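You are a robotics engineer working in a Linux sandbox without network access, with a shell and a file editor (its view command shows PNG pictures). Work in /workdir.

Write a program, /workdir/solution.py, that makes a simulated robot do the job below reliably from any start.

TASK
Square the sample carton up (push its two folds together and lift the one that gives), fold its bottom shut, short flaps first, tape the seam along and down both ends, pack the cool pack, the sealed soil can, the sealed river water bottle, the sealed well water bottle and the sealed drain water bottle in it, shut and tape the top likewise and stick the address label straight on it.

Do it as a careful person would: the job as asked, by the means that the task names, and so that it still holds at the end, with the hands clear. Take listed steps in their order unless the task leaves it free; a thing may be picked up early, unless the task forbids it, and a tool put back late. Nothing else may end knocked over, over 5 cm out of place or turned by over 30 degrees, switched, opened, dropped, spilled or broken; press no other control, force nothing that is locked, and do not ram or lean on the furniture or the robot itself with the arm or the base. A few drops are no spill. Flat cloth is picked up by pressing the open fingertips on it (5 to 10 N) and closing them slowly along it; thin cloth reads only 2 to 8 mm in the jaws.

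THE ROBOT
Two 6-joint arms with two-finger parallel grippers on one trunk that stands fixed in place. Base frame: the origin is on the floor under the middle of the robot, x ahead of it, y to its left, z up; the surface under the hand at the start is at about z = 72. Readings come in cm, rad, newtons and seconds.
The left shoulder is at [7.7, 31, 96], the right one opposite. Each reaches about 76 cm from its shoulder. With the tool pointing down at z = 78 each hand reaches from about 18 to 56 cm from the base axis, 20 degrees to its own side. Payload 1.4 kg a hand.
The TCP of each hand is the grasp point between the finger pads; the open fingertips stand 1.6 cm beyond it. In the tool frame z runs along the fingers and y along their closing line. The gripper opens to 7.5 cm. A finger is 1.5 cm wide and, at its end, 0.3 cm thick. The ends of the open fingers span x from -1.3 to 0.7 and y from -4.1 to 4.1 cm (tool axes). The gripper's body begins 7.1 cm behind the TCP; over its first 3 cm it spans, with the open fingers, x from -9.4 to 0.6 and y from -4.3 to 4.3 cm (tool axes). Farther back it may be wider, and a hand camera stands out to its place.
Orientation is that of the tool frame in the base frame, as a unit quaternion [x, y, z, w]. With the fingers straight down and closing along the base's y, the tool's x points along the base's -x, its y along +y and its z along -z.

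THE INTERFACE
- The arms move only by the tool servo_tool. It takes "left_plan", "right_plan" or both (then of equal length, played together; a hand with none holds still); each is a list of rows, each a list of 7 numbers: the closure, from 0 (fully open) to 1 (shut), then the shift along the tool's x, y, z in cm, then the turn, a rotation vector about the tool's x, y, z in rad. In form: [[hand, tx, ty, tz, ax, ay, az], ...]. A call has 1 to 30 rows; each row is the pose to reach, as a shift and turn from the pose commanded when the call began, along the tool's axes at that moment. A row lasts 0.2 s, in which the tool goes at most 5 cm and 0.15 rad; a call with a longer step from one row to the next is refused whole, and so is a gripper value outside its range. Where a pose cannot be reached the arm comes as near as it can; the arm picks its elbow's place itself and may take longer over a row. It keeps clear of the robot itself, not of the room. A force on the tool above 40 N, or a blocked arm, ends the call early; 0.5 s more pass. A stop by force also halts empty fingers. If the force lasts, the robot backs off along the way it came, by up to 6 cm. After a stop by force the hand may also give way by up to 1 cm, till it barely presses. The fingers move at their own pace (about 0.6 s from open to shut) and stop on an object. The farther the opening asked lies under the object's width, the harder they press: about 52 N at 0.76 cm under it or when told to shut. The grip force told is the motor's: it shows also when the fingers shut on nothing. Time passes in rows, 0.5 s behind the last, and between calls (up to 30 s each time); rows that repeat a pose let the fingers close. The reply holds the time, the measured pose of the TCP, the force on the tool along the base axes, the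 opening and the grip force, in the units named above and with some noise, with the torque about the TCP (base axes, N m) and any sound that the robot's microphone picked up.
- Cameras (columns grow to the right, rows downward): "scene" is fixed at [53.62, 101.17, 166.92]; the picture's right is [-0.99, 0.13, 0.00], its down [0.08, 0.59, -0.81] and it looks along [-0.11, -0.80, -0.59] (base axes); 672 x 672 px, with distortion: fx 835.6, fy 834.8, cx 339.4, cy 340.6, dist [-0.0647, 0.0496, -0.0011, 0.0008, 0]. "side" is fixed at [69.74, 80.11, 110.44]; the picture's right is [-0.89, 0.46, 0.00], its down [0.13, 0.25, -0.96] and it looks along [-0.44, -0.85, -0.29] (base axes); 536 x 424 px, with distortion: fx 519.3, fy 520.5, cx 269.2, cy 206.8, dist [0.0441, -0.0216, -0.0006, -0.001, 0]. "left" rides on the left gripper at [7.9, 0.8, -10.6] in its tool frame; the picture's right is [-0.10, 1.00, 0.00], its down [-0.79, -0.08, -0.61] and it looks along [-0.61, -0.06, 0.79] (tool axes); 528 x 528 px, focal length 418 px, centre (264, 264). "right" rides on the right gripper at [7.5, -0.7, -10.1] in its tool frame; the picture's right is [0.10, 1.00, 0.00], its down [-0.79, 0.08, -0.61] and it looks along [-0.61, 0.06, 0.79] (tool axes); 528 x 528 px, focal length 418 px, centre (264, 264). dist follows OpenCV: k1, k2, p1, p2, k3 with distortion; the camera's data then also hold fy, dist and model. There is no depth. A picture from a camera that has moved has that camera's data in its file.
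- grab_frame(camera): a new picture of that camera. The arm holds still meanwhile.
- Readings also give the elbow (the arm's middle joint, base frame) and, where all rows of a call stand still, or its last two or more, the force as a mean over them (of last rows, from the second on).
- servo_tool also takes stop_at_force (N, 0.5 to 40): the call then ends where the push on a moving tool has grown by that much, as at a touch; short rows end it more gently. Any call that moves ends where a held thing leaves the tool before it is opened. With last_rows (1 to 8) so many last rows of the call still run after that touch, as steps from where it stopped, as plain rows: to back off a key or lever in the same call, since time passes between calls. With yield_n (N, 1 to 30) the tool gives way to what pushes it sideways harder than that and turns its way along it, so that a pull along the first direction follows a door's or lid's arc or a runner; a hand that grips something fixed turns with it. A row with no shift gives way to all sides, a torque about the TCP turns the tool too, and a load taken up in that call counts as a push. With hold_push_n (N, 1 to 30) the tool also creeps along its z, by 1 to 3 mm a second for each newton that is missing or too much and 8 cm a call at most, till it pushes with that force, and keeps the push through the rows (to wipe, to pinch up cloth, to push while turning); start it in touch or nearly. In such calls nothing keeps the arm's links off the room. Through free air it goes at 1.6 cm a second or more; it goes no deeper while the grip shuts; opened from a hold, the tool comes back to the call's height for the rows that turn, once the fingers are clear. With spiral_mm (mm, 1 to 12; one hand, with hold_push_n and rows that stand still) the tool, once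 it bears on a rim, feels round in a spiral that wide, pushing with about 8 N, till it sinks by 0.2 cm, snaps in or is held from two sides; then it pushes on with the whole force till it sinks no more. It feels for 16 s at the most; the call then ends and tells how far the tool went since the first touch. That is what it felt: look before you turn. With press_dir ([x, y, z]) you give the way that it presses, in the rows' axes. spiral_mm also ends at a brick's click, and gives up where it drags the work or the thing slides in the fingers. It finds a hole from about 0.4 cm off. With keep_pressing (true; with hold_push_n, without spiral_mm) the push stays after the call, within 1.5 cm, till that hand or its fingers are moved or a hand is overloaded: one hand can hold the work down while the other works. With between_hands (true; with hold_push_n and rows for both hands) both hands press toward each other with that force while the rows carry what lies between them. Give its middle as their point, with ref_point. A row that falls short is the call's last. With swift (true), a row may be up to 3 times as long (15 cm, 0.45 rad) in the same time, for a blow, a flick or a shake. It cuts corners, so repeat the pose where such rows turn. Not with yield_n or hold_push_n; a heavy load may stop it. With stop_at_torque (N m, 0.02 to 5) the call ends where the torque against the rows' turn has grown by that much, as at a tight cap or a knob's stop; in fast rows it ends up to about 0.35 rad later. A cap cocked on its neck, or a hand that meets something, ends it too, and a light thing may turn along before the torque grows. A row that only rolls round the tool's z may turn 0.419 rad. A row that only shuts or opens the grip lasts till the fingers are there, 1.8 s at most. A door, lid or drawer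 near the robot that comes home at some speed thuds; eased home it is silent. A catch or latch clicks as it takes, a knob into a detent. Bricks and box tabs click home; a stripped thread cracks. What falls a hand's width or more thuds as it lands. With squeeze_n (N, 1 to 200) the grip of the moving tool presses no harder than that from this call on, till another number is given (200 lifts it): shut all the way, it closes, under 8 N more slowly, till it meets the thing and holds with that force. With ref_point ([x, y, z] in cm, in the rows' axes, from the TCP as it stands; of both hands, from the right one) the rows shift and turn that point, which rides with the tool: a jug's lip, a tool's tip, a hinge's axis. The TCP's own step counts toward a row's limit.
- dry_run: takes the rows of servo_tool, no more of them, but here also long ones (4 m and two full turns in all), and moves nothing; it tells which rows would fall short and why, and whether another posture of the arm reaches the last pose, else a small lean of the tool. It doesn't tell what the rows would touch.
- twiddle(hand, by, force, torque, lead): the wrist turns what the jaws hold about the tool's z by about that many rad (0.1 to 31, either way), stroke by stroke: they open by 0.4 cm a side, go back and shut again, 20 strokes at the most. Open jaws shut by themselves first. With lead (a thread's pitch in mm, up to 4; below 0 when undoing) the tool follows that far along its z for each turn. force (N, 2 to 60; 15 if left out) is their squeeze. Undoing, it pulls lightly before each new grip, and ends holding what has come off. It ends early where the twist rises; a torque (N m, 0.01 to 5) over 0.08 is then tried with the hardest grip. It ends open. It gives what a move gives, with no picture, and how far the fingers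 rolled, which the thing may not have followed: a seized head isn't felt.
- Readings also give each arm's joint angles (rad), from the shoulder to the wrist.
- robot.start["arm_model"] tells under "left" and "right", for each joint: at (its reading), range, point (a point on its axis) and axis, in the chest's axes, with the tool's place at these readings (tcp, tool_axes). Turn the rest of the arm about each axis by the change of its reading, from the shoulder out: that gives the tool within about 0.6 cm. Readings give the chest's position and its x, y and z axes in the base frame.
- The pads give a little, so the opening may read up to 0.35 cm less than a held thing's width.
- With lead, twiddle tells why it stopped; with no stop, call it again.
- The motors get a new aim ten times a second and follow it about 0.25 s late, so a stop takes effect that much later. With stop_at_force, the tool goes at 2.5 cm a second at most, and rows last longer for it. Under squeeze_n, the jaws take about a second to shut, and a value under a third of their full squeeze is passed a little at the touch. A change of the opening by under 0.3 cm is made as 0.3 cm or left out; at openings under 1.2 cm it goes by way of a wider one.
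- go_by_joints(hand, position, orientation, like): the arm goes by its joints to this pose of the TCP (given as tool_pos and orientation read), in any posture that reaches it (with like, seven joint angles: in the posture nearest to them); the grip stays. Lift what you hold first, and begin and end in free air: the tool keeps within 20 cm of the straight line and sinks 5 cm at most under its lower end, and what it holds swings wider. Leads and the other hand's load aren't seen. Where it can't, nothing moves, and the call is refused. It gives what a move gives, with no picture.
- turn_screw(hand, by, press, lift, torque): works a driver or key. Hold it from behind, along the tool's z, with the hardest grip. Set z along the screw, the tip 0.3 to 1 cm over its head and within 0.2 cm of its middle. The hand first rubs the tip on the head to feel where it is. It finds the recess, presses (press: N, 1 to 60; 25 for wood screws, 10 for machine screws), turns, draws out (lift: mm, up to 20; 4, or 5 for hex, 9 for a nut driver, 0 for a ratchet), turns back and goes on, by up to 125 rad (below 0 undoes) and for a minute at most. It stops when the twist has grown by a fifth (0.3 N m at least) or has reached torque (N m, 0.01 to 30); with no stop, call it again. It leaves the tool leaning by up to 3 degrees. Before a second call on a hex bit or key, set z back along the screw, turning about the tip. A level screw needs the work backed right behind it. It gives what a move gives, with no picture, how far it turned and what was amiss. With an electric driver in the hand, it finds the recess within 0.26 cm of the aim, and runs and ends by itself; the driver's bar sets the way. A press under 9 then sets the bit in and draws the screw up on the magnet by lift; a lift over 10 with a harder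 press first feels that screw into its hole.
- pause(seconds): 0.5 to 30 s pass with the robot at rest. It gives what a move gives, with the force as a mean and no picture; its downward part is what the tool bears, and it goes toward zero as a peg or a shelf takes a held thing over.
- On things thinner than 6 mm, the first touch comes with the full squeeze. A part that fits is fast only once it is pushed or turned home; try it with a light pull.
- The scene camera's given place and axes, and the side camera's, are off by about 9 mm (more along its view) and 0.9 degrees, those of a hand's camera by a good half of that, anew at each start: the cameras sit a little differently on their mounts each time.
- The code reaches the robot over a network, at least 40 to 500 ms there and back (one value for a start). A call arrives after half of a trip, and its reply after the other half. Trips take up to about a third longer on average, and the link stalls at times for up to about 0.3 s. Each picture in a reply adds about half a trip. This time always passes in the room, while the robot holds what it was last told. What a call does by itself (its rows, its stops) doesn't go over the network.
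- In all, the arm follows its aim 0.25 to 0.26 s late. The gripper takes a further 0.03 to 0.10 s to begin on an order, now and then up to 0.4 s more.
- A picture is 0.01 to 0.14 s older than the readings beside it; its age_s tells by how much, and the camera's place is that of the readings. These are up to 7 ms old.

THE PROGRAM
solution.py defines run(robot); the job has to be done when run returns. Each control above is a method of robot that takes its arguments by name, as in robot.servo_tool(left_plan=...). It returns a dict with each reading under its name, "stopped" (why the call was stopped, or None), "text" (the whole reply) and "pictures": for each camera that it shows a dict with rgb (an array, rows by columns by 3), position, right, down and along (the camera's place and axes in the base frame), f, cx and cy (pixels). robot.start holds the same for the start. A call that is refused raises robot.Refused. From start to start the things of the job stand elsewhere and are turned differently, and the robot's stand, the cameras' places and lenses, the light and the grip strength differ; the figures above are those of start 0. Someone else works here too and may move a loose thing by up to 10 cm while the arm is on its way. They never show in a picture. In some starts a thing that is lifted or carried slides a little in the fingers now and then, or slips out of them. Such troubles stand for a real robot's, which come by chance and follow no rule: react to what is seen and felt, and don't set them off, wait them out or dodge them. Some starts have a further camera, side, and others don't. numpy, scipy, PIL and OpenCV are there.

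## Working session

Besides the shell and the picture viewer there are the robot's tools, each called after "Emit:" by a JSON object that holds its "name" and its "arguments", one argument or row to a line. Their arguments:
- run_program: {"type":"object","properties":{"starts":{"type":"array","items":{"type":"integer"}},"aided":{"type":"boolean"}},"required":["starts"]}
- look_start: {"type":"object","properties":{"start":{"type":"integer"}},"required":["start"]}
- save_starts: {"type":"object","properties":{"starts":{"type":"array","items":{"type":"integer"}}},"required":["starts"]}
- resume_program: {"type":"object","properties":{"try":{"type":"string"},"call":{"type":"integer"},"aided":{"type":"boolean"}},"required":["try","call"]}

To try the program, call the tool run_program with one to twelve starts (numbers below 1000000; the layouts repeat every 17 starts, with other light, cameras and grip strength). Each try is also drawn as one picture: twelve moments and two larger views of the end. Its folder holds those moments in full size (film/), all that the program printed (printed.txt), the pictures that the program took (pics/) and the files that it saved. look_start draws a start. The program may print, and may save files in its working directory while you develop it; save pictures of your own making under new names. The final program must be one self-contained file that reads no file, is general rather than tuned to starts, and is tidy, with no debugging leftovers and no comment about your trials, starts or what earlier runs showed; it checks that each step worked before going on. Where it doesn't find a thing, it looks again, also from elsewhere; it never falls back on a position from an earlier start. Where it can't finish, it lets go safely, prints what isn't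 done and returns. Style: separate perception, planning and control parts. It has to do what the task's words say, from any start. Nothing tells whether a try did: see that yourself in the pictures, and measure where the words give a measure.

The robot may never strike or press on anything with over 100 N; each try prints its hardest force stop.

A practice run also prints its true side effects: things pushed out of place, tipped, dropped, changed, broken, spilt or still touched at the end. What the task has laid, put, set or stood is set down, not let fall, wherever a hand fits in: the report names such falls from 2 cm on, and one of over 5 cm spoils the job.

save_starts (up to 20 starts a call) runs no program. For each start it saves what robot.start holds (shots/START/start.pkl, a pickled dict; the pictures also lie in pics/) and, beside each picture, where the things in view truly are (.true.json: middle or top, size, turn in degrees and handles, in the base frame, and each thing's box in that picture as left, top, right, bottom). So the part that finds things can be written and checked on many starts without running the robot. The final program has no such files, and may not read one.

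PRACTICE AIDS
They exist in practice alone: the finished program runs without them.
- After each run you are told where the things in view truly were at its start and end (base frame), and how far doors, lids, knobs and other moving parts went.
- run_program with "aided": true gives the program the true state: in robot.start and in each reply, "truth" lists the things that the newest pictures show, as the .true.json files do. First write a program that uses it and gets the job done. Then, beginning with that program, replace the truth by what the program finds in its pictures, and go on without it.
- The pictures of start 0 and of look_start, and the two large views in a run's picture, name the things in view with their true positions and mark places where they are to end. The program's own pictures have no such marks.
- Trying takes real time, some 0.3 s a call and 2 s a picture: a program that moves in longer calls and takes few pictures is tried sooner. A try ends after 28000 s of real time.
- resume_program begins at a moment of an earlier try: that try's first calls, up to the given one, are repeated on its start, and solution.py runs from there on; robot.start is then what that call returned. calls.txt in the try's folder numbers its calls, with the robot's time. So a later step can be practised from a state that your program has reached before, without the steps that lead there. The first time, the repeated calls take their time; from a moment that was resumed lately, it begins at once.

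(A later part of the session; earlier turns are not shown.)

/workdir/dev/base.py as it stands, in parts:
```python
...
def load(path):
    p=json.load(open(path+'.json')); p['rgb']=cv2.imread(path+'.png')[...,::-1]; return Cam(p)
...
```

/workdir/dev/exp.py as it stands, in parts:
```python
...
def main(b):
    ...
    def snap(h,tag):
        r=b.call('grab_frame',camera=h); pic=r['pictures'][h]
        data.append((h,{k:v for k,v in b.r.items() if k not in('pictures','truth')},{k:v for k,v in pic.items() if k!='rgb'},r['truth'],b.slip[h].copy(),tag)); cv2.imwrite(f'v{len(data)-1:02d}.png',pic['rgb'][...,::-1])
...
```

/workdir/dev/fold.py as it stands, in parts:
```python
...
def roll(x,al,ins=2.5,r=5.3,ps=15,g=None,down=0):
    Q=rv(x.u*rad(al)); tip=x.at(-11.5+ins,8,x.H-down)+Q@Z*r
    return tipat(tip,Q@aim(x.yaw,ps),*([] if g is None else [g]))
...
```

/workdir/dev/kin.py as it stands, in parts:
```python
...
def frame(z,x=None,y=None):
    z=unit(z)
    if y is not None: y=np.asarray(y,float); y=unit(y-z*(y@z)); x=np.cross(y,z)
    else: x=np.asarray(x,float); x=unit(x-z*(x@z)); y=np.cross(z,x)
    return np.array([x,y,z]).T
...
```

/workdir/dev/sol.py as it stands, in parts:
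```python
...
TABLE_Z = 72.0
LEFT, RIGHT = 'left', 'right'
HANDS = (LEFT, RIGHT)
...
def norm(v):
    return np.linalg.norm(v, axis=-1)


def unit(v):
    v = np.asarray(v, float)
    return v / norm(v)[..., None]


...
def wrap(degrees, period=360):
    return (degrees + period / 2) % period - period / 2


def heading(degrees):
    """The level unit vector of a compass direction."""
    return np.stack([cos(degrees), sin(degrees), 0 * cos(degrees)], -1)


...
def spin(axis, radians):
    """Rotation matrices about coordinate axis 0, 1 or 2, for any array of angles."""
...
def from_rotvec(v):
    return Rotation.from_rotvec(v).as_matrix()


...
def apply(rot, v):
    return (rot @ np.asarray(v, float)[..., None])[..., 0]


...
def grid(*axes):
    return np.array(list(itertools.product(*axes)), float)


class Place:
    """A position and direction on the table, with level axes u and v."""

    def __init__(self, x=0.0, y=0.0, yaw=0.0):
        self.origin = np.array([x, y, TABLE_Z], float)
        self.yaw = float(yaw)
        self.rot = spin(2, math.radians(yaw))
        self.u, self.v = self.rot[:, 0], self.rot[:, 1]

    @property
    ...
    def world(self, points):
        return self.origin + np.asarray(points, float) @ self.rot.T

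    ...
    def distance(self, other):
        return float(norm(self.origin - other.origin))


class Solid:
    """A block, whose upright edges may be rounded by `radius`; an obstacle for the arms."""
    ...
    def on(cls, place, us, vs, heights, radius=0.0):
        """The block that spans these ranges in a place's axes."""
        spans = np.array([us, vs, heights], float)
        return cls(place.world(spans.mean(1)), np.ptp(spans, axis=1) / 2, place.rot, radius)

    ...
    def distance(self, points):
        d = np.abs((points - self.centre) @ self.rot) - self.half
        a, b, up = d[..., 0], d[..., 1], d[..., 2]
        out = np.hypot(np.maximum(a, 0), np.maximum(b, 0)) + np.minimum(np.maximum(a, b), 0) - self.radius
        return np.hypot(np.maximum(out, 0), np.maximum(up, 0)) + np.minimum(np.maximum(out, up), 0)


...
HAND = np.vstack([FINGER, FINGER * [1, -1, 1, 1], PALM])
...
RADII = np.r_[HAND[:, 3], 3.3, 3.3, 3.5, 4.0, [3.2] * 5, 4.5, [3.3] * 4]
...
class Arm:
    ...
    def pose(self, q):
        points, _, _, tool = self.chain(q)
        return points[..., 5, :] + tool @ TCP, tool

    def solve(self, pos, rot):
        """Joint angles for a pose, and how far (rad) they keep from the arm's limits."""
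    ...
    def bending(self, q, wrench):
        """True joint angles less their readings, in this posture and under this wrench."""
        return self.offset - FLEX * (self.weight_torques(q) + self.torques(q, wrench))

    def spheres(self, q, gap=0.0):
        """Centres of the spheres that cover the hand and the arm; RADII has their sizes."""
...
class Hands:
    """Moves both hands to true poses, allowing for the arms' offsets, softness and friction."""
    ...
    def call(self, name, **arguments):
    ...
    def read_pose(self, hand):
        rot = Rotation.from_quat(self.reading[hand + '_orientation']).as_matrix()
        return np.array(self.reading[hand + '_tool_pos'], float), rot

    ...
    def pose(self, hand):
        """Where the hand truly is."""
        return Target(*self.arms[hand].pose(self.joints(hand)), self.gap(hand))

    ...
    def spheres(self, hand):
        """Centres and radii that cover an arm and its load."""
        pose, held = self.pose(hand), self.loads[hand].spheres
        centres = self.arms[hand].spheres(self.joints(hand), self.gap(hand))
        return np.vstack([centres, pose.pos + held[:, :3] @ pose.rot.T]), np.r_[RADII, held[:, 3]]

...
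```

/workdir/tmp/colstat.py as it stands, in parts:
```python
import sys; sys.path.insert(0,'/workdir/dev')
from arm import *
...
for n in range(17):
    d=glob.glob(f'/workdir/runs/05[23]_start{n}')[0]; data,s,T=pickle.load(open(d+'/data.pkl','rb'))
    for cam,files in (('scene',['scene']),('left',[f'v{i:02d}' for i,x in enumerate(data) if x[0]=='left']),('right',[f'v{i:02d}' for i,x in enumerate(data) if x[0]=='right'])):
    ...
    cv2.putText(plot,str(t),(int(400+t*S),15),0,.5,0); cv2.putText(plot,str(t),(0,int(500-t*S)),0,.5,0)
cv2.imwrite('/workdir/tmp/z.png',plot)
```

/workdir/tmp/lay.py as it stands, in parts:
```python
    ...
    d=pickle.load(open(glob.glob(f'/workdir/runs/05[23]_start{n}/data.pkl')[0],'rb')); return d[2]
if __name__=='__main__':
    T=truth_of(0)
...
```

```bash
cd /workdir/src
cat > b_things.py <<'EOF'
# =====================================================================================================
# Models of the things
# =====================================================================================================

# Classes of pixels. HIDDEN is whatever the robot covers or the picture doesn't hold.
PLAIN, TABLE, CARD, RED, GREEN, BLUE, AZURE, DARK, PALE, HIDDEN = range(10)
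SEEN = frozenset(range(HIDDEN))


def cuboid(us, vs, heights):
    return grid(us, vs, heights)


def drum(u, v, radius, heights):
    rim = radius * heading(np.arange(0, 360, 22.5)) + [u, v, 0]
    return np.vstack([rim + height * Z for height in heights])


def patch(us, vs, height, step=2.0):
    return grid(*(np.linspace(*span, 1 + math.ceil(np.ptp(span) / step)) for span in (us, vs)), [height])


def ring(u, v, radii, height):
    return np.vstack([radius * heading(np.arange(0, 360, 45) + 22.5 * i) + [u, v, height]
                      for i, radius in enumerate(radii)])


def border(us, vs, height, step=3.0):
    return np.vstack([patch(us, (v, v), height, step) for v in vs] + [patch((u, u), vs, height, step) for u in us])


class Thing:
    """A rigid thing on the table.

    pattern: groups of (points, the classes seen there), by which it is searched for.
    outlines: (convex pieces, their classes, the classes beside them), by which it is measured.
    blocks: (u range, v range, heights, rounding) that it fills.
    period: the turn that brings it onto itself; 0 if it is round.
    """

    def __init__(self, name, pattern, outlines, blocks, period):
        self.name, self.pattern, self.outlines, self.blocks, self.period = name, pattern, outlines, blocks, period
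        self.place = None

    def solids(self, place=None):
        return [Solid.on(place or self.place, *block) for block in self.blocks]


class Item(Thing):
    """A thing to pack; the fingertips take it `grip_height` over its foot, where it is `width` wide."""

    def __init__(self, name, pattern, outlines, block, period, width, grip_height, weight):
        super().__init__(name, pattern, outlines, [block], period)
        self.width, self.grip_height, self.weight = width, grip_height, weight
        self.height = block[2][1]
        self.radius = math.hypot(block[0][1], block[1][1]) + block[3]


def make_bottle(name, colour):
    pattern = [(ring(0, 0, (0.5, 1.0), 7.2), {colour}), (ring(0, 0, (2.9, 3.4), 7.2), SEEN - {colour})]
    outlines = [([drum(0, 0, 1.5, (6.2, 7.6))], {colour}, SEEN - {colour, DARK})]
    return Item(name, pattern, outlines, ((0, 0), (0, 0), (0, 7.6), 1.95), 0, 3.0, 6.1, 0.8)


def make_can():
    pattern = [(ring(0, 0, (0.8, 1.5, 2.1), 3.2), {PALE}), (ring(0, 0, (4.0, 4.6), 3.2), {TABLE})]
    outlines = [([drum(0, 0, 2.7, (0, 3.2))], SEEN - {TABLE}, {TABLE})]
    return Item('soil can', pattern, outlines, ((0, 0), (0, 0), (0, 3.2), 2.7), 0, 5.4, 1.0, 1.0)


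def make_cool_pack():
    pattern = [(patch((-4, 4), (-1.9, 1.9), 2.4, 1.3), {AZURE}),
               (border((-6.2, 6.2), (-3.9, 3.9), 2.0), SEEN - {AZURE})]
    outlines = [([cuboid((-4.7, 4.7), (-2.3, 2.3), (0, 2.4)), cuboid((-4.9, 4.9), (-2.6, 2.6), (0.5, 1.9))],
                 {AZURE}, {TABLE})]
    return Item('cool pack', pattern, outlines, ((-5.8, 5.8), (-2.6, 2.6), (0, 2.4), 0), 180, 5.2, 0.5, 1.3)


LABEL_HEIGHT, LABEL_LENGTH = 7.5, 11.4


def make_feeder():
    """The feeder, placed by its label: the label's free end points along -v."""
    pattern = [(patch((-3, 3), (-5, 3), LABEL_HEIGHT), {PALE}),
               (patch((-3, 3), (4.7, 4.7), LABEL_HEIGHT), {BLUE, AZURE}),
               (np.vstack([patch((u, u), (0, 7), LABEL_HEIGHT) for u in (-4.9, 4.9)]), {DARK}),
               (patch((-3, 3), (7.2, 7.2), LABEL_HEIGHT), {DARK})]
    outlines = [([cuboid((-3.8, 3.8), (-5.7, 5.7), (LABEL_HEIGHT,))], {PALE, BLUE, AZURE}, {DARK, TABLE})]
    return Thing('address label', pattern, outlines, [((-6, 6), (-3.3, 8.5), (0, 7.5), 0)], 360)


GUN_MID = 2.9                                                       # height of the lying gun's middle plane
ROLLER, ROLL = np.array([14.15, -5.05, 0.0]), np.array([3.3, 0.9, 0.0])
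ROLLER_RADIUS = 1.2
GUN_SPHERES = np.array(
    [[u, -1.7, 0, 1.9] for u in (-14, -11, -8, -5)]
    + [[*(ROLL + 3.2 * heading(angle) + side * Z), 2.3] for angle in range(0, 360, 45) for side in (-1, 1)]
    + [[u, v, side, 1.5] for u, v in (ROLLER[:2], (12.8, -3.2), (10.5, -3)) for side in (-1.6, 1.6)])


def make_gun():
    """The tape gun on its side; u runs from the handle to the head."""
    pattern = [(ring(*ROLL[:2], (1.5, 3.0), 5.3), {RED}), (ring(*ROLL[:2], (4.5, 4.7), 5.3), {CARD}),
               (patch((-14, -4.5), (-1.7, -1.7), 4.2, 1.0), {RED}), (ring(*ROLLER[:2], (0.5,), 5.0), {DARK}),
               (np.vstack([ring(*ROLLER[:2], (2.6,), 4.0)[[0, 6, 7]], ring(*ROLL[:2], (7.0,), 4.0)[1:4]]), {TABLE})]
    outlines = [([drum(*ROLL[:2], 3.75, (5.3,))], {RED}, {CARD}),
                ([cuboid((-15.2, -3.5), (-2.7, -0.7), (1.5, 4.3))], {RED}, {TABLE}),
                ([drum(*ROLL[:2], 5.35, (0.5, 5.3))], {CARD}, {TABLE}),
                ([drum(*ROLLER[:2], ROLLER_RADIUS, (0.4, 5.4))], {DARK}, {TABLE})]
    blocks = [((-15.4, -2), (-2.8, -0.6), (0, 4.5), 0), ((3.3, 3.3), (0.9, 0.9), (0, 5.8), 5.35),
              ((8, 15.4), (-6.3, -1.5), (0, 5.6), 0)]
    return Thing('tape gun', pattern, outlines, blocks, 360)


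HALF_LENGTH, HALF_WIDTH, BOARD = 11.7, 8.18, 0.36                   # of the walls' middle planes
FLAP, LONG_HINGE, SHORT_HINGE = 8.05, 5.07, 4.7                     # hinges: from the walls' middle
FLAT_ENDS, FLAT_SIDE = (-11.55, 27.6), LONG_HINGE + FLAP


def make_flat_carton():
    """The flat carton, placed by its lower long wall: folds at u = FLAT_ENDS, bottom flaps along -v."""
    inner = (FLAT_ENDS[0] + 1.5, FLAT_ENDS[1] - 1.5), (1.5 - FLAT_SIDE, FLAT_SIDE - 1.5)
    outer = (FLAT_ENDS[0] - 1.5, FLAT_ENDS[1] + 1.5), (-1.5 - FLAT_SIDE, FLAT_SIDE + 1.5)
    pattern = [(border(*inner, 1.0, 4.0), {CARD}), (border(*outer, 0.5, 4.0), SEEN - {CARD})]
    pieces = [cuboid(FLAT_ENDS, (-LONG_HINGE, LONG_HINGE), (0, 0.7)),
              cuboid((-11.3, 11.3), (-FLAT_SIDE, FLAT_SIDE), (0, 0.36)),
              cuboid((4.7, 27.3), (-FLAT_SIDE, FLAT_SIDE), (0.9, 1.25)),
              cuboid((-11.3, 27.3), (-12.75, 12.75), (0.4, 0.8))]
    blocks = [(FLAT_ENDS, (-FLAT_SIDE, FLAT_SIDE), (0, 1.3), 0)]
    return Thing('carton', pattern, [(pieces, {CARD}, {TABLE, PLAIN, PALE})], blocks, 360)


EOF
cat > d_perception.py <<'EOF'
# =====================================================================================================
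# Perception
# =====================================================================================================

def log_colours(rgb):
    """Per pixel: log of red over green, of blue over green, and of green."""
    logs = np.log(cv2.GaussianBlur(rgb.astype(np.float32), (0, 0), 0.8) + 4)
    return np.stack([logs[..., 0] - logs[..., 1], logs[..., 2] - logs[..., 1], logs[..., 1]], -1)


def table_colour(colours):
    """The colour of the green table top in this picture, or None if little of it shows."""
    red, blue, light = np.moveaxis(colours, -1, 0)
    green = (np.abs(red + blue + 0.38) < 0.22) & (np.abs(red - blue) < 0.4) & (light > 4.3)
    return np.median(colours[green], 0) if green.sum() > 8000 else None


def classify(colours):
    """Classes of pixels, from colours taken relative to the table's."""
    red, blue, light = np.moveaxis(colours, -1, 0)
    violet = blue + 0.45 * red
    rules = [(RED, (red > 0.5) & (blue > -0.2)),
             (GREEN, (red < -0.24) & (blue < -0.12)),
             (BLUE, (blue > 0.36) & (violet > 0.34) & (red < 0.05)),
             (AZURE, (blue > 0.24) & (red < -0.17)),
             (CARD, (0.79 * red - 0.61 * blue > 0.23) & (blue < -0.1) & (light > -1.3)),
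             (TABLE, (red + blue < 0.085) & (np.abs(red - blue) < 0.22) & (light > -0.9)),
             (DARK, light < -0.55),
             (PALE, light > 0.05)]
    return np.select([rule for _, rule in rules], [kind for kind, _ in rules], PLAIN).astype(np.uint8)


def camera_pose(data):
    left, _, right = np.linalg.svd(np.array([data['right'], data['down'], data['along']], float).T)
    return np.array(data['position'], float), left @ right


class Picture:
    """The classes of a picture's pixels, with the camera that took it."""

    def __init__(self, name, data, classes, joints, wrench):
        self.name, self.classes, self.joints, self.wrench = name, classes, joints, wrench
        self.pos, self.rot = camera_pose(data)
        self.focal = np.array([data['f'], data.get('fy', data['f'])], float)
        self.centre = np.array([data['cx'], data['cy']], float)
        self.distortion = np.array(data.get('dist', np.zeros(5)), float)

    def depth(self, points):
        return (points - self.pos) @ self.rot[:, 2]

    def project(self, points):
        seen = (points - self.pos) @ self.rot
        xy = np.clip(seen[..., :2] / np.maximum(seen[..., 2:], 0.1), -3, 3)
        if self.distortion.any():
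            k1, k2, p1, p2, k3 = self.distortion
            square = np.minimum((xy ** 2).sum(-1, keepdims=True), 1.2)
            xy = xy * (1 + square * (k1 + square * (k2 + square * k3)) + 2 * xy @ [[p2], [p1]]) + square * [p2, p1]
        return xy * self.focal + self.centre

    def sample(self, pixels):
        rows, columns = self.classes.shape
        x, y = np.moveaxis(np.rint(pixels).astype(int), -1, 0)
        inside = (x >= 0) & (x < columns) & (y >= 0) & (y < rows)
        return np.where(inside, self.classes[np.clip(y, 0, rows - 1), np.clip(x, 0, columns - 1)], HIDDEN)

    def classes_at(self, points):
        return np.where(self.depth(points) > 3, self.sample(self.project(points)), HIDDEN)

    def hide(self, centres, radii, only=SEEN):
        """Mark as hidden the pixels of some classes that these spheres cover."""
        cover = np.zeros(self.classes.shape, np.uint8)
        for pixel, depth, radius in zip(self.project(centres), self.depth(centres), radii):
            if depth > radius + 0.5:
                cv2.circle(cover, tuple(int(x) for x in pixel), int(self.focal[0] * radius / depth), 1, -1)
        self.classes[(cover > 0) & among(self.classes, only)] = HIDDEN


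def among(classes, wanted):
    return np.isin(np.arange(HIDDEN + 1), list(wanted))[classes]


BEAM_BALLS = patch((-6, 13.7), (-41.3, 41.3), 82.4, 3.0)


class Eyes:
    """Takes pictures and knows where the cameras truly are."""

    def __init__(self, hands):
        self.hands = hands
        self.told_mounts, self.reference = {}, {}
        self.mount_errors = {name: np.zeros(6) for name in (*HANDS, 'scene')}
        for hand in HANDS:
            pos, rot = hands.read_pose(hand)
            eye, axes = camera_pose(hands.reading['pictures'][hand])
            self.told_mounts[hand] = (eye - pos) @ rot, rot.T @ axes
        self.told_mounts['scene'] = camera_pose(hands.reading['pictures']['scene'])

    def mount(self, name):
        """A hand camera's pose in its tool frame, or the scene camera's in the base frame."""
        (pos, rot), error = self.told_mounts[name], self.mount_errors[name]
        return pos + error[:3], rot @ from_rotvec(error[3:])

    def aim_cameras(self, pictures):
        """Give the pictures their cameras' true poses."""
        for name in self.told_mounts:
            own = [picture for picture in pictures if picture.name == name]
            pos, rot = (np.array([part] * len(own)) for part in self.mount(name))
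            if own and name in HANDS:
                arm, q = self.hands.arms[name], np.array([picture.joints for picture in own])
                origin, axes = arm.pose(q + arm.bending(q, np.array([picture.wrench for picture in own])))
                pos, rot = origin + apply(axes, pos), axes @ rot
            for picture, picture.pos, picture.rot in zip(own, pos, rot):
                pass

    def take(self, name):
        data = self.hands.call('grab_frame', camera=name)['pictures'][name]
        colours = log_colours(data['rgb'])
        reference = table_colour(colours)
        if reference is not None:
            self.reference.setdefault(name, []).append(reference)
        reference = np.median(self.reference.get(name, [[-0.08, -0.14, 5.05]]), 0)
        joints = wrench = None
        if name in HANDS:
            (eye, axes), (offset, tilt) = camera_pose(data), self.told_mounts[name]
            joints = self.hands.arms[name].solve(eye - axes @ tilt.T @ offset, axes @ tilt.T)[0]
            wrench = self.hands.wrench(name)
        picture = Picture(name, data, classify(colours - reference), joints, wrench)
        self.aim_cameras([picture])
        self.hide_robot(picture)
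        return picture

    def hide_robot(self, picture):
        picture.hide(BEAM_BALLS, np.full(len(BEAM_BALLS), 5.0), {DARK})
        for hand in HANDS:
            centres, radii = (part[:len(RADII)] for part in self.hands.spheres(hand))
            picture.hide(centres, radii + (0.7 if hand == picture.name else 2.5), {DARK})
            if hand != picture.name:
                picture.hide(centres[len(HAND):], radii[len(HAND):] + 1, {DARK, PALE, PLAIN})


# ---- searching by pattern

class Survey:
    """What a set of pictures shows on level planes over a square of the table."""

    CELL = 0.4

    def __init__(self, pictures, middle, reach):
        self.pictures, self.planes = pictures, {}
        self.corner, self.size = np.asarray(middle[:2]) - reach, int(2 * reach / self.CELL) + 1
        self.points = self.CELL * np.stack(np.indices((self.size, self.size)), -1) + self.corner

    def votes(self, height, wanted):
        """From -1 to 1 for each cell: whether the pictures that see it show these classes there."""
        if height not in self.planes:
            points = np.dstack([self.points, np.full(self.points.shape[:2], TABLE_Z + height)])
            self.planes[height] = np.array([picture.classes_at(points) for picture in self.pictures], np.uint8)
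        classes = self.planes[height]
        seen = (classes != HIDDEN).sum(0)
        return ((2 * among(classes, wanted).sum(0) - seen) / np.maximum(seen, 1)).astype(np.float32)

    def search(self, thing, yaws=None, allowed=None):
        """The place where the thing's pattern fits best, and how well, up to 1."""
        if yaws is None:
            yaws = np.arange(0, thing.period, 6) if thing.period else [0]
        pad = int(34 / self.CELL)
        maps = [np.pad(self.votes(points[0, 2], wanted), pad) for points, wanted in thing.pattern]
        best = None, -1.0
        for yaw in yaws:
            score = np.zeros((self.size, self.size), np.float32)
            for (points, _), votes in zip(thing.pattern, maps):
                shifts = pad + np.rint(points @ spin(2, math.radians(yaw)).T / self.CELL).astype(int)
                score += sum(votes[i:i + self.size, j:j + self.size] for i, j, _ in shifts) / len(points)
            score = cv2.blur(score, (3, 3)) / len(maps)
            if allowed is not None:
                score[~allowed] = -1
            cell = np.unravel_index(score.argmax(), score.shape)
            if score[cell] > best[1]:
                best = Place(*self.points[cell], yaw), float(score[cell])
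        return best


# ---- measuring by outline

class Edges:
    """Points on a model's outline, each matched to an edge in a picture."""

    SPACING = 5

    def __init__(self, picture, pieces, inside, outside, reach):
        """pieces: convex sets of points, base frame; reach: how far (cm) to look for the edges."""
        self.picture = picture
        vertices = np.vstack(pieces)
        self.ends, self.shares, self.normals = self.trace(pieces)
        self.expected = len(self.shares)
        pixels = picture.project(self.points(vertices))
        span = int(np.clip(reach * picture.focal[0] / max(picture.depth(vertices.mean(0)), 8), 3, 90))
        steps = np.arange(-span - 6, span + 4)
        classes = picture.sample(pixels[:, None] + steps[:, None] * self.normals[:, None])
        within, beyond = among(classes, inside), among(classes, outside)

        def window(mask, shift):
            return mask[:, 6 + shift:7 + shift + 2 * span]

        found = (window(beyond, 0) & window(beyond, 1) & window(beyond, 2) & ~window(beyond, -1)
                 & (sum(window(within, -k).astype(int) for k in range(1, 7)) >= 3))
        gaps = sum((~window(within, -k)).astype(int) for k in (1, 2))
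        nearest = np.where(found, np.abs(steps[6:-3] - 0.5), 1e3).argmin(1)
        rows = np.arange(len(nearest))
        good = found[rows, nearest]
        offsets = steps[6:-3][nearest] - 0.5 - 0.5 * gaps[rows, nearest]
        self.visible = int((classes[:, span + 2:span + 11] != HIDDEN).all(1).sum())
        self.pixels = (pixels + offsets[:, None] * self.normals)[good]
        self.ends, self.shares, self.normals = self.ends[good], self.shares[good], self.normals[good]

    def trace(self, pieces):
        """Sample the outline of the pieces: vertex pairs, shares between them, outward normals."""
        cover = np.zeros(self.picture.classes.shape, np.uint8)
        ends, shares, normals, pixels, first = [], [], [], [], 0
        for piece in pieces:
            if self.picture.depth(piece).min() > 2:
                flat = self.picture.project(piece)
                hull = cv2.convexHull(flat.astype(np.float32), returnPoints=False)[:, 0]
                cv2.fillConvexPoly(cover, np.rint(flat[hull] * 8).astype(np.int32), 1, shift=3)
                walked = np.r_[0, np.cumsum(norm(flat[np.roll(hull, -1)] - flat[hull]))]
                marks = (np.arange(max(12, int(walked[-1] / self.SPACING))) + 0.5)
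                side, share = np.divmod(np.interp(marks * walked[-1] / len(marks), walked, range(len(walked))), 1)
                a, b = hull[side.astype(int) % len(hull)], np.roll(hull, -1)[side.astype(int) % len(hull)]
                along = unit(flat[b] - flat[a] + 1e-9)
                ends.append(first + np.c_[a, b])
                shares.append(share)
                normals.append(np.c_[along[:, 1], -along[:, 0]])
                pixels.append(flat[a] + share[:, None] * (flat[b] - flat[a]))
            first += len(piece)
        if not ends:
            return np.zeros((0, 2), int), np.zeros(0), np.zeros((0, 2))
        ends, shares, normals, pixels = (np.concatenate(part) for part in (ends, shares, normals, pixels))
        x, y = np.rint(pixels + 2 * normals).astype(int).T
        free = (x >= 0) & (x < cover.shape[1]) & (y >= 0) & (y < cover.shape[0])
        free[free] = cover[y[free], x[free]] == 0
        return ends[free], shares[free], normals[free]

    def points(self, vertices):
        a, b = vertices[self.ends[:, 0]], vertices[self.ends[:, 1]]
        return a + self.shares[:, None] * (b - a)

    def errors(self, vertices):
        """How far (pixels) the model's outline lies off the matched edges."""
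        return ((self.picture.project(self.points(vertices)) - self.pixels) * self.normals).sum(-1)


def fit_outlines(shape, start, spread, pictures, reaches=(1.2, 0.6, 0.4)):
    """Fit a model to the edges in the pictures.

    shape(numbers) gives the outlines as a Thing has them, in the base frame; `spread` tells how far
    each number may lie off `start`. Returns the numbers and the share of the outline that fits.
    """
    start, spread = np.array(start, float), np.array(spread, float)
    steps, quality = np.zeros(len(start)), 0.0
    for reach in reaches:
        matches = [[Edges(picture, *outline, reach) for picture in pictures]
                   for outline in shape(start + steps * spread)]

        def errors(trial):
            outlines = shape(start + trial * spread)
            return np.concatenate([edges.errors(np.vstack(outline[0])) for outline, row in zip(outlines, matches)
                                   for edges in row])

        steps = least_squares(lambda trial: np.r_[errors(trial), 2 * trial], steps, loss='cauchy',
                              f_scale=max(1.5, 3 * reach), max_nfev=12).x
        visible = sum(edges.visible for row in matches for edges in row)
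        quality = (np.abs(errors(steps)) < 3).sum() / max(visible, 10)
    return start + steps * spread, quality


def placed_outlines(thing, numbers):
    place = Place(*numbers)
    return [([place.world(piece) for piece in pieces], *classes) for pieces, *classes in thing.outlines]


def measure(thing, place, pictures, spread=1.0):
    """Refine a thing's place by its outline."""
    numbers, quality = fit_outlines(lambda trial: placed_outlines(thing, trial), place.numbers,
                                    [spread, spread, 6 * spread if thing.period else 1e-3], pictures)
    return Place(*numbers), quality


# ---- calibration

OFFSET_SPREAD = np.radians([1.2, 1.2, 1.5, 2.2, 2.2, 2.2])
MOUNT_SPREAD = np.r_[[0.35] * 3, np.radians([0.4] * 3)]


def calibrate(eyes, sightings):
    """Find the joints' offsets, the cameras' mounts and the things' places that explain the sightings.

    sightings: (thing, picture, the place where that picture alone shows the thing).
    """
    arms = eyes.hands.arms
    things = list(dict.fromkeys(thing for thing, _, _ in sightings))
    pictures = list(dict.fromkeys(picture for _, picture, _ in sightings))
    starts = np.array([thing.place.numbers for thing in things])
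    spread = np.concatenate([OFFSET_SPREAD] * 2 + [MOUNT_SPREAD] * 2 + [2 * MOUNT_SPREAD]
                            + [[10, 10, 20]] * len(things))
    matches = [(thing, Edges(picture, *placed_outlines(thing, place.numbers)[0], 0.6))
               for thing, picture, place in sightings]

    def adopt(steps):
        parts = (steps * spread)[:30].reshape(5, 6)
        arms[LEFT].offset, arms[RIGHT].offset = parts[:2]
        eyes.mount_errors = dict(zip((*HANDS, 'scene'), parts[2:]))
        eyes.aim_cameras(pictures)
        for thing, numbers in zip(things, starts + (steps * spread)[30:].reshape(-1, 3)):
            thing.place = Place(*numbers)

    def errors(steps):
        adopt(steps)
        vertices = {thing: thing.place.world(np.vstack(thing.outlines[0][0])) for thing in things}
        return [edges.errors(vertices[thing]) for thing, edges in matches]

    # The errors along one outline go together, so that a long outline counts as a few points.
    weights = np.concatenate([np.full(len(edges.shares), min(0.5, (len(edges.shares) + 1) ** -0.3))
                              for _, edges in matches])
    steps = np.zeros(len(spread))
    for scale in (10.0, 1.0):
        steps = least_squares(lambda trial: np.r_[weights * np.concatenate(errors(trial)), trial], steps,
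                              loss='soft_l1', f_scale=scale, max_nfev=15).x
    return float(np.median(np.abs(np.concatenate(errors(steps)))))


EOF
cd /workdir; dev/build
cat > tmp/off.py <<'EOF'
"""offline replay of the survey data"""
import sys,glob,pickle,time; sys.path.insert(0,'/workdir/dev')
from sol import *
np.set_printoptions(precision=2,suppress=True,linewidth=200)
PAL=np.uint8([[170,170,170],[120,200,120],[60,130,200],[0,0,255],[0,140,0],[255,0,0],[255,200,0],[40,40,40],[255,255,255],[120,0,120]])
class Fake:
    Refused=KeyError
    def grab_frame(s,camera): return {'text':'','pictures':{camera:s.pic}}
def replay(n,extra=None):
    d=glob.glob(f'/workdir/runs/05[23]_start{n}')[0]; data,sc,T=pickle.load(open(d+'/data.pkl','rb'))
    r=Fake(); r.start=pickle.load(open(f'/workdir/shots/{n}/start.pkl','rb')); H=Hands(r); E=Eyes(H); pics=[]
    for i,x in enumerate(data):
        r.pic=dict(x[2],rgb=cv2.imread(f'{d}/v{i:02d}.png')[...,::-1]); H.reading=x[1]; p=E.take(x[0]); p.tag=x[5]; p.rgb=r.pic['rgb']; pics.append(p)
    r.pic=dict(sc,rgb=cv2.imread(f'{d}/scene.png')[...,::-1]); p=E.take('scene'); p.tag='survey'; p.rgb=r.pic['rgb']; pics.append(p)
    return H,E,pics,T
def montage(ims,cols,size=400):
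    ims=[cv2.resize(i,(size,size),interpolation=cv2.INTER_AREA) for i in ims]; ims+=[ims[0]*0]*(-len(ims)%cols)
    cv2.imwrite('/workdir/tmp/z.png',np.vstack([np.hstack(ims[i:i+cols]) for i in range(0,len(ims),cols)]))
if __name__=='__main__':
    ims=[]
    for n,k in ((1,-1),(7,-1),(12,-1),(16,-1),(0,1),(2,2),(5,4),(9,0),(3,8),(4,15),(6,7),(11,17)):
        H,E,pics,T=replay(n); ims.append(PAL[pics[k].classes])
    montage(ims,4)
EOF
python3 tmp/off.py
```

```text
(no output)
```

View /workdir/tmp/z.png

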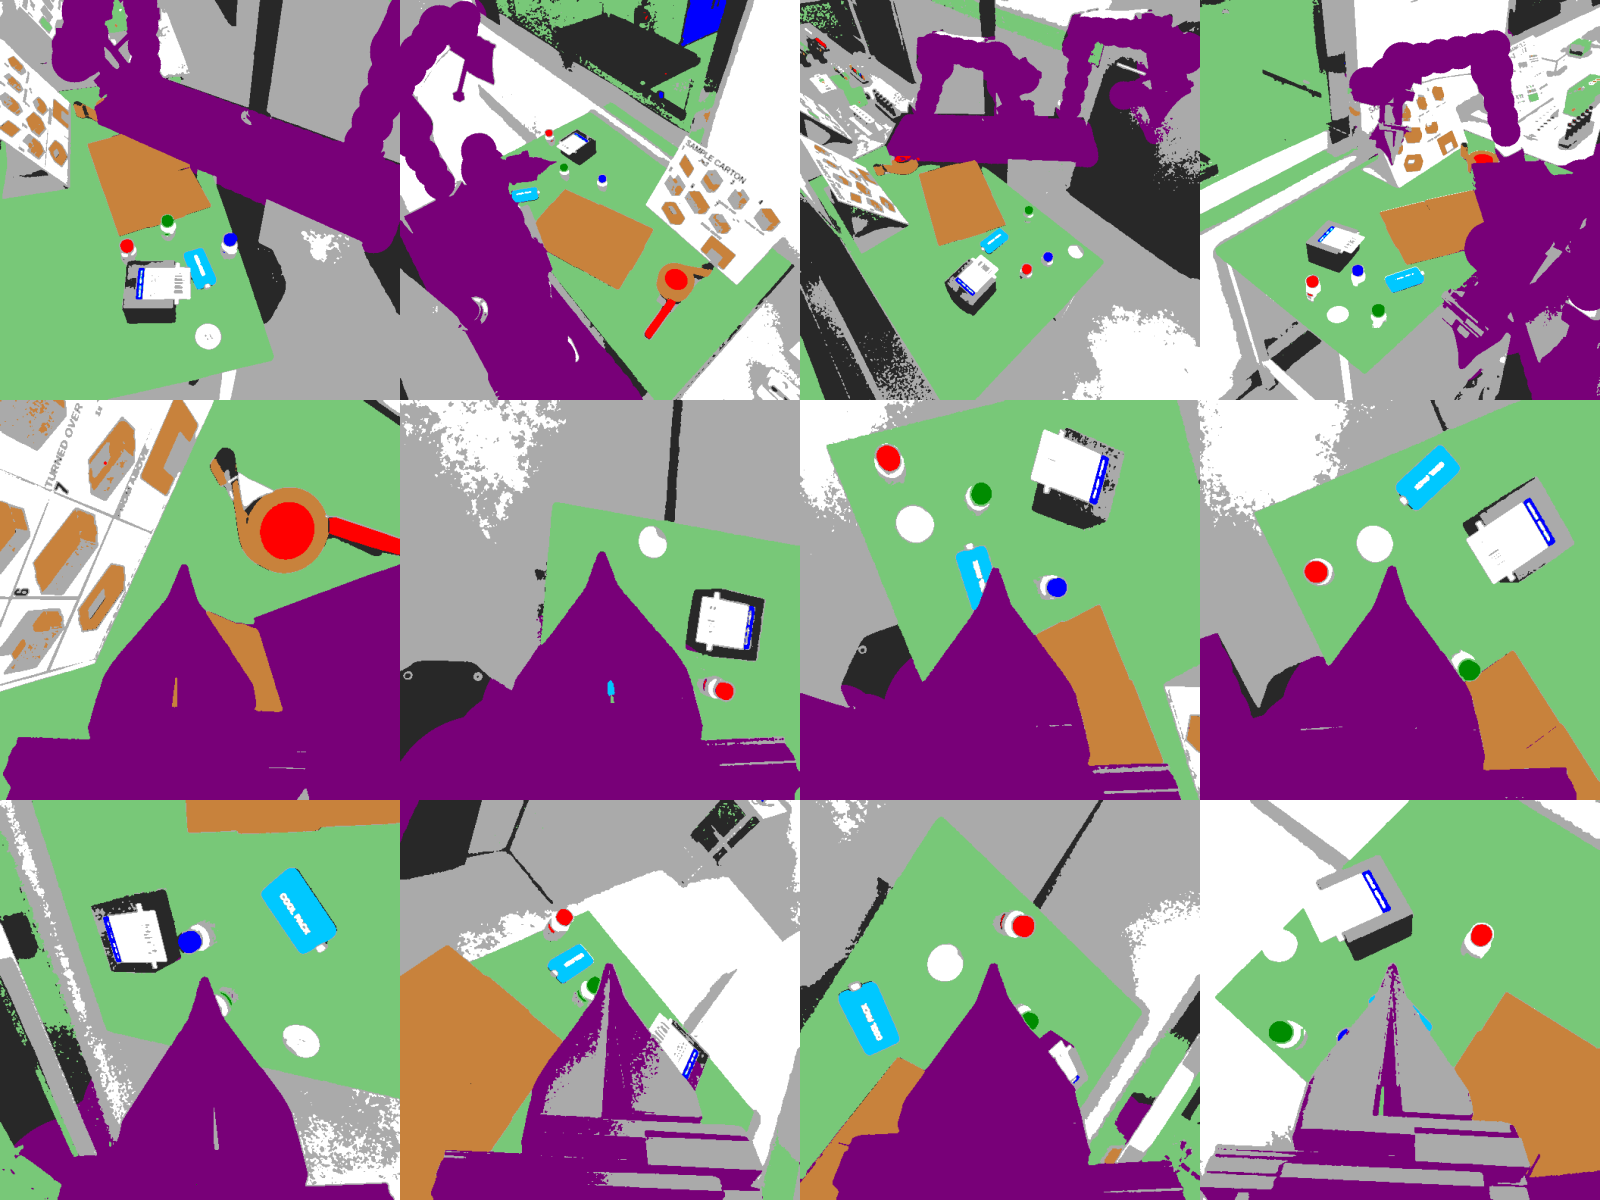

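```bash
cd /workdir; python3 - <<'EOF'
p='src/d_perception.py'; s=open(p).read()
s=s.replace("picture.hide(BEAM_BALLS, np.full(len(BEAM_BALLS), 5.0), {DARK})","picture.hide(BEAM_BALLS, np.full(len(BEAM_BALLS), 5.0), DULL)")
s=s.replace("(0.7 if hand == picture.name else 2.5), {DARK})","(0.7 if hand == picture.name else 2.5), DULL)")
s=s.replace("radii[len(HAND):] + 1, {DARK, PALE, PLAIN})","radii[len(HAND):] + 1, {PALE})")
s=s.replace("""            for picture, picture.pos, picture.rot in zip(own, pos, rot):
                pass
""","""            for picture, pose in zip(own, zip(pos, rot)):
                picture.pos, picture.rot = pose
""")
s=s.replace('''def calibrate(eyes, sightings):''','''def sight(thing, picture):
    """Where one uncalibrated picture shows a thing whose place is roughly known, or None."""
    yaws = thing.place.yaw + np.arange(-12, 13, 3) if thing.period else None
    survey = Survey([picture], thing.place.origin, 6 + thing.radius)
    place, score = survey.search(thing, yaws, norm(survey.points - thing.place.origin[:2]) < 6)
    if score < (0.3 if thing.period else 0.55):
        return None
    place, quality = measure(thing, place, [picture])
    return place if quality > 0.6 else None


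def consensus(thing, surveys):
    """The place on which most of the single pictures' surveys agree, or None."""
    finds = [(place, score) for place, score in (survey.search(thing) for survey in surveys) if score > 0.5]
    groups = [[(other, score) for other, score in finds if other.distance(place) < 6] for place, _ in finds]
    if not groups:
        return None
    group = max(groups, key=lambda members: sum(score ** 2 for _, score in members))
    return Place(*np.median([place.origin[:2] for place, _ in group], 0))


def calibrate(eyes, sightings):''')
open(p,'w').write(s)
p='src/b_things.py'; s=open(p).read()
s=s.replace("SEEN = frozenset(range(HIDDEN))","SEEN, DULL = frozenset(range(HIDDEN)), frozenset((PLAIN, DARK))")
s=s.replace("for u in (-4.9, 4.9)]), {DARK})","for u in (-4.9, 4.9)]), DULL)").replace("(7.2, 7.2), LABEL_HEIGHT), {DARK})","(7.2, 7.2), LABEL_HEIGHT), DULL)")
s=s.replace("{PALE, BLUE, AZURE}, {DARK, TABLE})","{PALE, BLUE, AZURE}, DULL | {TABLE})")
s=s.replace("(ring(*ROLLER[:2], (0.5,), 5.0), {DARK})","(ring(*ROLLER[:2], (0.5,), 5.0), DULL)").replace("(0.4, 5.4))], {DARK}, {TABLE})","(0.4, 5.4))], DULL, {TABLE})")
s=s.replace("""        self.place = None

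    def solids""","""        self.radius = max(math.hypot(np.abs(us).max(), np.abs(vs).max()) + extra for us, vs, _, extra in blocks)
        self.place = None

    def solids""")
s=s.replace("""        self.radius = math.hypot(block[0][1], block[1][1]) + block[3]
""","")
open(p,'w').write(s)
EOF
dev/build
cat > tmp/cal2.py <<'EOF'
from off import *
import sol
NAMES={'river water bottle':BLUE,'well water bottle':GREEN,'drain water bottle':RED}
def prep(n):
    H,E,pics,T=replay(n); sv=[p for p in pics if p.tag=='survey']
    things=[make_bottle(k,c) for k,c in NAMES.items()]; S=[Survey([p],(40,0),65) for p in sv]
    for t in things: t.place=consensus(t,S)
    c=make_flat_carton(); c.place,sc=Survey(sv,(35,-10),60).search(c,np.arange(-180,0,6)); 
    # centre-symmetric: choose the near-truth branch for this test
    things.append(c)
    sg=[(t,p,pl) for t in things for p in pics for pl in [sight(t,p)] if pl is not None]
    return H,E,pics,T,things,sg
def err(t,T):
    x=T[t.name]; d=t.place.numbers-[*x['centre'][:2],x['yaw']]; return np.r_[d[:2],wrap(d[2])] if t.period else d[:2]
if __name__=='__main__':
  for n in map(int,sys.argv[1:]):
    t0=time.time(); H,E,pics,T,things,sg=prep(n); t1=time.time()
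    cnt=[sum(1 for t,p,_ in sg if p.name==h and (t.period>0)==k) for h in ('left','right','scene') for k in (0,1)]
    m=calibrate(E,sg)
    print(n,cnt,'med %.2f'%m,'t %.0f %.0f'%(t1-t0,time.time()-t1),*[err(t,T).round(1) for t in things],np.degrees(H.arms['left'].offset).round(1),np.degrees(H.arms['right'].offset).round(1))
EOF
cd tmp; (python3 cal2.py 0 1 2 3 4 5 6 7 8 > a.txt 2>&1 & python3 cal2.py 9 10 11 12 13 14 15 16 > b.txt 2>&1; wait); cat a.txt b.txt
```

```text
0 [21, 5, 13, 7, 3, 1] med 0.75 t 2 5 [-0.5 -0.5] [-0.6 -0.5] [-0.8 -0.5] [-0.8 -0.4 -0.3] [-0.3 -2.2  1.  -0.9 -2.   1.2] [-0.4 -1.7  0.7  0.2 -0.6  2.1]
1 [19, 4, 12, 3, 3, 0] med 0.61 t 2 4 [-0.5  0.7] [-0.2  0.6] [-0.3  0.8] [-0.1  0.3  1.6] [-0.8 -1.7  0.9  0.6  0.6 -1. ] [ 1.8 -0.7 -1.  -0.4  2.2  0.2]
2 [14, 7, 10, 9, 3, 1] med 0.68 t 2 11 [-0.2  0.5] [-0.3  0.4] [-0.2  0.6] [0.  0.3 0.2] [-0.6 -2.1  1.3 -1.8 -0.6  1.2] [ 0.6 -1.5  0.5 -1.5  0.1  0.7]
3 [16, 2, 15, 2, 3, 1] med 0.56 t 1 10 [ 0.3 -0.7] [ 0.4 -0.9] [ 0.3 -0.9] [ 0.3 -0.6 -0.6] [ 0.8 -2.7  1.9 -4.3 -0.1  3.8] [-0.  -1.6  0.4 -1.3  1.5 -2.3]
4 [17, 5, 13, 6, 3, 1] med 0.66 t 2 3 [-0.9  1.6] [-1.3  1.2] [-1.6  1. ] [-1.1  0.7  1.3] [-1.4 -1.   0.7  3.3  0.4 -0.9] [ 0.8 -1.8  0.8 -0.7 -2.3  0.3]
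5 [17, 3, 17, 2, 2, 1] med 0.63 t 2 4 [0.7 0.1] [0.8 0.1] [0.8 0.1] [ 0.6  0.2 -0.5] [ 1.4 -1.6  0.1 -2.7  2.5 -2.3] [-0.  -1.7  0.5 -2.8  0.5  2.2]
6 [19, 6, 6, 6, 3, 1] med 0.61 t 2 4 [0.3 0.8] [0.1 0.9] [-0.1  0.9] [0.6 0.4 1.4] [-1.  -2.   1.3 -1.5 -1.1  0.2] [ 1.1 -0.6 -1.7 -1.7  1.2 -0.1]
7 [17, 7, 8, 8, 3, 1] med 0.65 t 2 9 [-0.1  0.3] [-0.1  0.2] [-0.4  0.3] [ 0.   0.2 -0.1] [-1.2 -1.1 -0.1 -1.  -2.2 -2. ] [ 0.4 -1.8  0.6 -2.2 -1.2 -0.5]
8 [16, 6, 18, 8, 2, 1] med 0.77 t 2 11 [-1.8  2.2] [-0.9  1.8] [-2.  2.] [-0.9  0.9  2. ] [-1.5 -1.7  1.5  3.4  1.   4. ] [ 1.2 -1.   0.6 -0.6 -2.3 -0. ]
9 [14, 9, 8, 7, 2, 1] med 0.67 t 2 5 [-0.9 -0.2] [-0.9 -0.3] [ 11.6 -78.8] [-1.1 -0.4 -0.5] [ 0.3 -1.4  0.2  0.7 -1.2 -5.6] [ 1.  -2.6  1.4  1.5  3.8 -2.9]
10 [24, 2, 11, 4, 3, 1] med 0.67 t 2 3 [-0.8  1.3] [-0.8  1.1] [-0.6  1.3] [-0.5  0.9  1. ] [ 0.4 -2.4  1.3  0.3  3.5 -2.4] [ 0.9 -1.5  0.  -0.1 -0.3 -3.4]
11 [19, 4, 15, 2, 3, 1] med 0.58 t 2 11 [-1.3 -0.2] [-1.3 -0.2] [-1.7 -0.3] [-1.6 -0.1 -0.8] [ 0.1 -0.7  0.6  1.1 -1.8 -1.1] [ 0.2 -1.9  1.4  2.3  1.  -0.3]
12 [24, 4, 15, 8, 3, 1] med 0.69 t 2 9 [-0.6 -1.9] [-0.5 -1.4] [-0.8 -2. ] [-1.2 -1.2 -1.7] [-0.  -1.4 -0.  -0.6 -5.2 -2.5] [-1.5 -1.5  1.2  2.7  1.9  3.9]
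13 [25, 7, 16, 8, 3, 1] med 0.68 t 2 4 [-0.4  1.2] [-0.2  0.9] [-0.5  1.3] [0.1 0.6 1.2] [-1.4 -1.1 -0.3  1.2  0.1  1.6] [ 1.2 -1.8  0.4 -3.3 -0.7 -0.3]
14 [16, 4, 13, 8, 3, 0] med 0.63 t 2 5 [-1.  -0.2] [-1.  -0.1] [-0.9 -0.1] [-1.1 -0.2 -0.1] [ 0.7 -1.4  0.2  1.3  1.1  0.4] [ 0.6 -2.2  0.9  1.3  1.4 -2.1]
15 [20, 6, 9, 6, 3, 1] med 0.81 t 2 13 [-2.   0.6] [-1.7  0.9] [-2.2  0.4] [-1.5  0.4  1.3] [-0.7 -0.9 -0.2  5.3 -0.3 -1. ] [ 1.3 -2.4  1.7  0.9  0.4  2.2]
16 [18, 3, 12, 1, 3, 1] med 0.64 t 2 11 [-0.8 -0.5] [-0.3 -0.5] [-0.8 -0.8] [-1.2 -0.2 -1.4] [ 0.7 -1.3 -0.2 -0.2 -0.2  1.1] [-1.1 -1.7  0.5  1.6 -1.1  3.4]
```

```bash
cd /workdir/tmp; cat > cal3.py <<'EOF'
from cal2 import *
import os
def dataset(n):
    f=f'/workdir/tmp/ds{n}.pkl'
    if not os.path.exists(f):
        H,E,pics,T,things,sg=prep(n)
        for p in pics: p.rgb=None
        H.robot=None; pickle.dump((H,E,pics,T,things,sg),open(f,'wb'))
    return pickle.load(open(f,'rb'))
def blocks():
    out=[]
    for n in range(17):
        H,E,pics,T,things,sg=dataset(n)
        for h in HANDS:
            ms=[]
            for t,p,pl in sg:
                x=T[t.name]
                if p.name!=h or norm(pl.origin[:2]-x['centre'][:2])>8: continue
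                e=Edges(p,*placed_outlines(t,pl.numbers)[0],.6); tp=Place(*x['centre'][:2],x['yaw'] if t.period else pl.yaw)
                ms.append((e,tp.world(np.vstack(t.outlines[0][0])),min(.5,(len(e.shares)+1)**-.3),t.period>0))
            out.append((n,h,H,E,[p for p in pics if p.name==h],ms))
    return out
SP=np.r_[OFFSET_SPREAD,MOUNT_SPREAD]
def res(b,x,flex):
    n,h,H,E,pics,ms=b; sol.FLEX=flex; H.arms[h].offset=x[:6]*SP[:6]; E.mount_errors[h]=x[6:]*SP[6:]; E.aim_cameras(pics)
    return np.concatenate([e.errors(V)*w for e,V,w,_ in ms]+[x])
if __name__=='__main__':
    B=blocks(); flex=np.array([0,0,0,0,0,0.]); xs=[np.zeros(12) for b in B]; mu=np.zeros(12)
    for it in range(5):
        A=np.eye(6)*1e-2; g=np.zeros(6); keep=[]; tot=0
        for b,x in zip(B,xs):
            r=res(b,x,flex); J=np.array([(res(b,x+d*1e-3,flex)-r)/1e-3 for d in np.eye(12)]).T; F=np.array([(res(b,x,flex+d*1e-5)-r)/1e-2 for d in np.eye(6)]).T
            w=(1+r**2)**-.25 if it>1 else np.ones(len(r)); w[-12:]=1; J*=w[:,None]; F*=w[:,None]; r=r*w; tot+=r@r
            P=np.linalg.pinv(J); Fp=F-J@(P@F); A+=Fp.T@Fp; g+=Fp.T@r; keep.append((P,F,r))
        d=-np.linalg.solve(A,g); flex=flex+d*1e-3
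        for i,(P,F,r) in enumerate(keep): xs[i]=xs[i]-P@(r+F@d)
        print(it,round(tot),'flex mrad/Nm',flex*1e3,np.sqrt(np.diag(np.linalg.inv(A))))
    Xs=np.array(xs)*SP; Xs[:,:6]=np.degrees(Xs[:,:6]); Xs[:,9:]=np.degrees(Xs[:,9:])
    for k in (0,1): print('mean',Xs[k::2].mean(0),'\nstd',Xs[k::2].std(0))
    for car in (0,1):
        e=np.concatenate([e.errors(V) for b,x in zip(B,xs) for _ in [res(b,x,flex)] for e,V,w,c in b[5] if c==car]); print(car,np.median(e),np.median(np.abs(e-np.median(e))))
    pickle.dump((flex,np.array(xs)*SP),open('/workdir/tmp/ref.pkl','wb'))
EOF
python3 cal3.py
```

```text
0 552274 flex mrad/Nm [ 0.    0.83  2.62 -1.37 -5.13  0.  ] [10.    0.07  0.61  0.79  1.63 10.  ]
1 9075 flex mrad/Nm [ 0.    0.79  2.63 -1.28 -6.31  0.  ] [10.    0.07  0.61  0.78  1.62 10.  ]
2 5579 flex mrad/Nm [ 0.    0.83  2.22 -0.6  -6.23  0.  ] [10.    0.07  0.62  0.81  1.68 10.  ]
3 5495 flex mrad/Nm [ 0.    0.83  2.18 -0.53 -6.3   0.  ] [10.    0.07  0.62  0.81  1.68 10.  ]
4 5481 flex mrad/Nm [ 0.    0.83  2.17 -0.52 -6.33  0.  ] [10.    0.07  0.62  0.81  1.68 10.  ]
mean [-0.35 -0.53 -0.61  0.69 -0.27 -0.7  -0.17  0.15  0.21 -0.18  0.05  0.01] 
std [0.97 1.04 1.79 2.81 1.99 2.35 0.54 0.25 0.73 0.36 0.25 0.23]
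mean [-0.05 -0.74  0.31 -0.53  0.35  0.06 -0.01  0.19 -0.29 -0.11 -0.03 -0.09] 
std [0.49 0.44 0.6  1.43 1.58 2.09 0.44 0.37 0.59 0.46 0.2  0.14]
0 0.41409542999919546 0.8690441128113473
1 0.006177006718580569 0.9265428660966047
```

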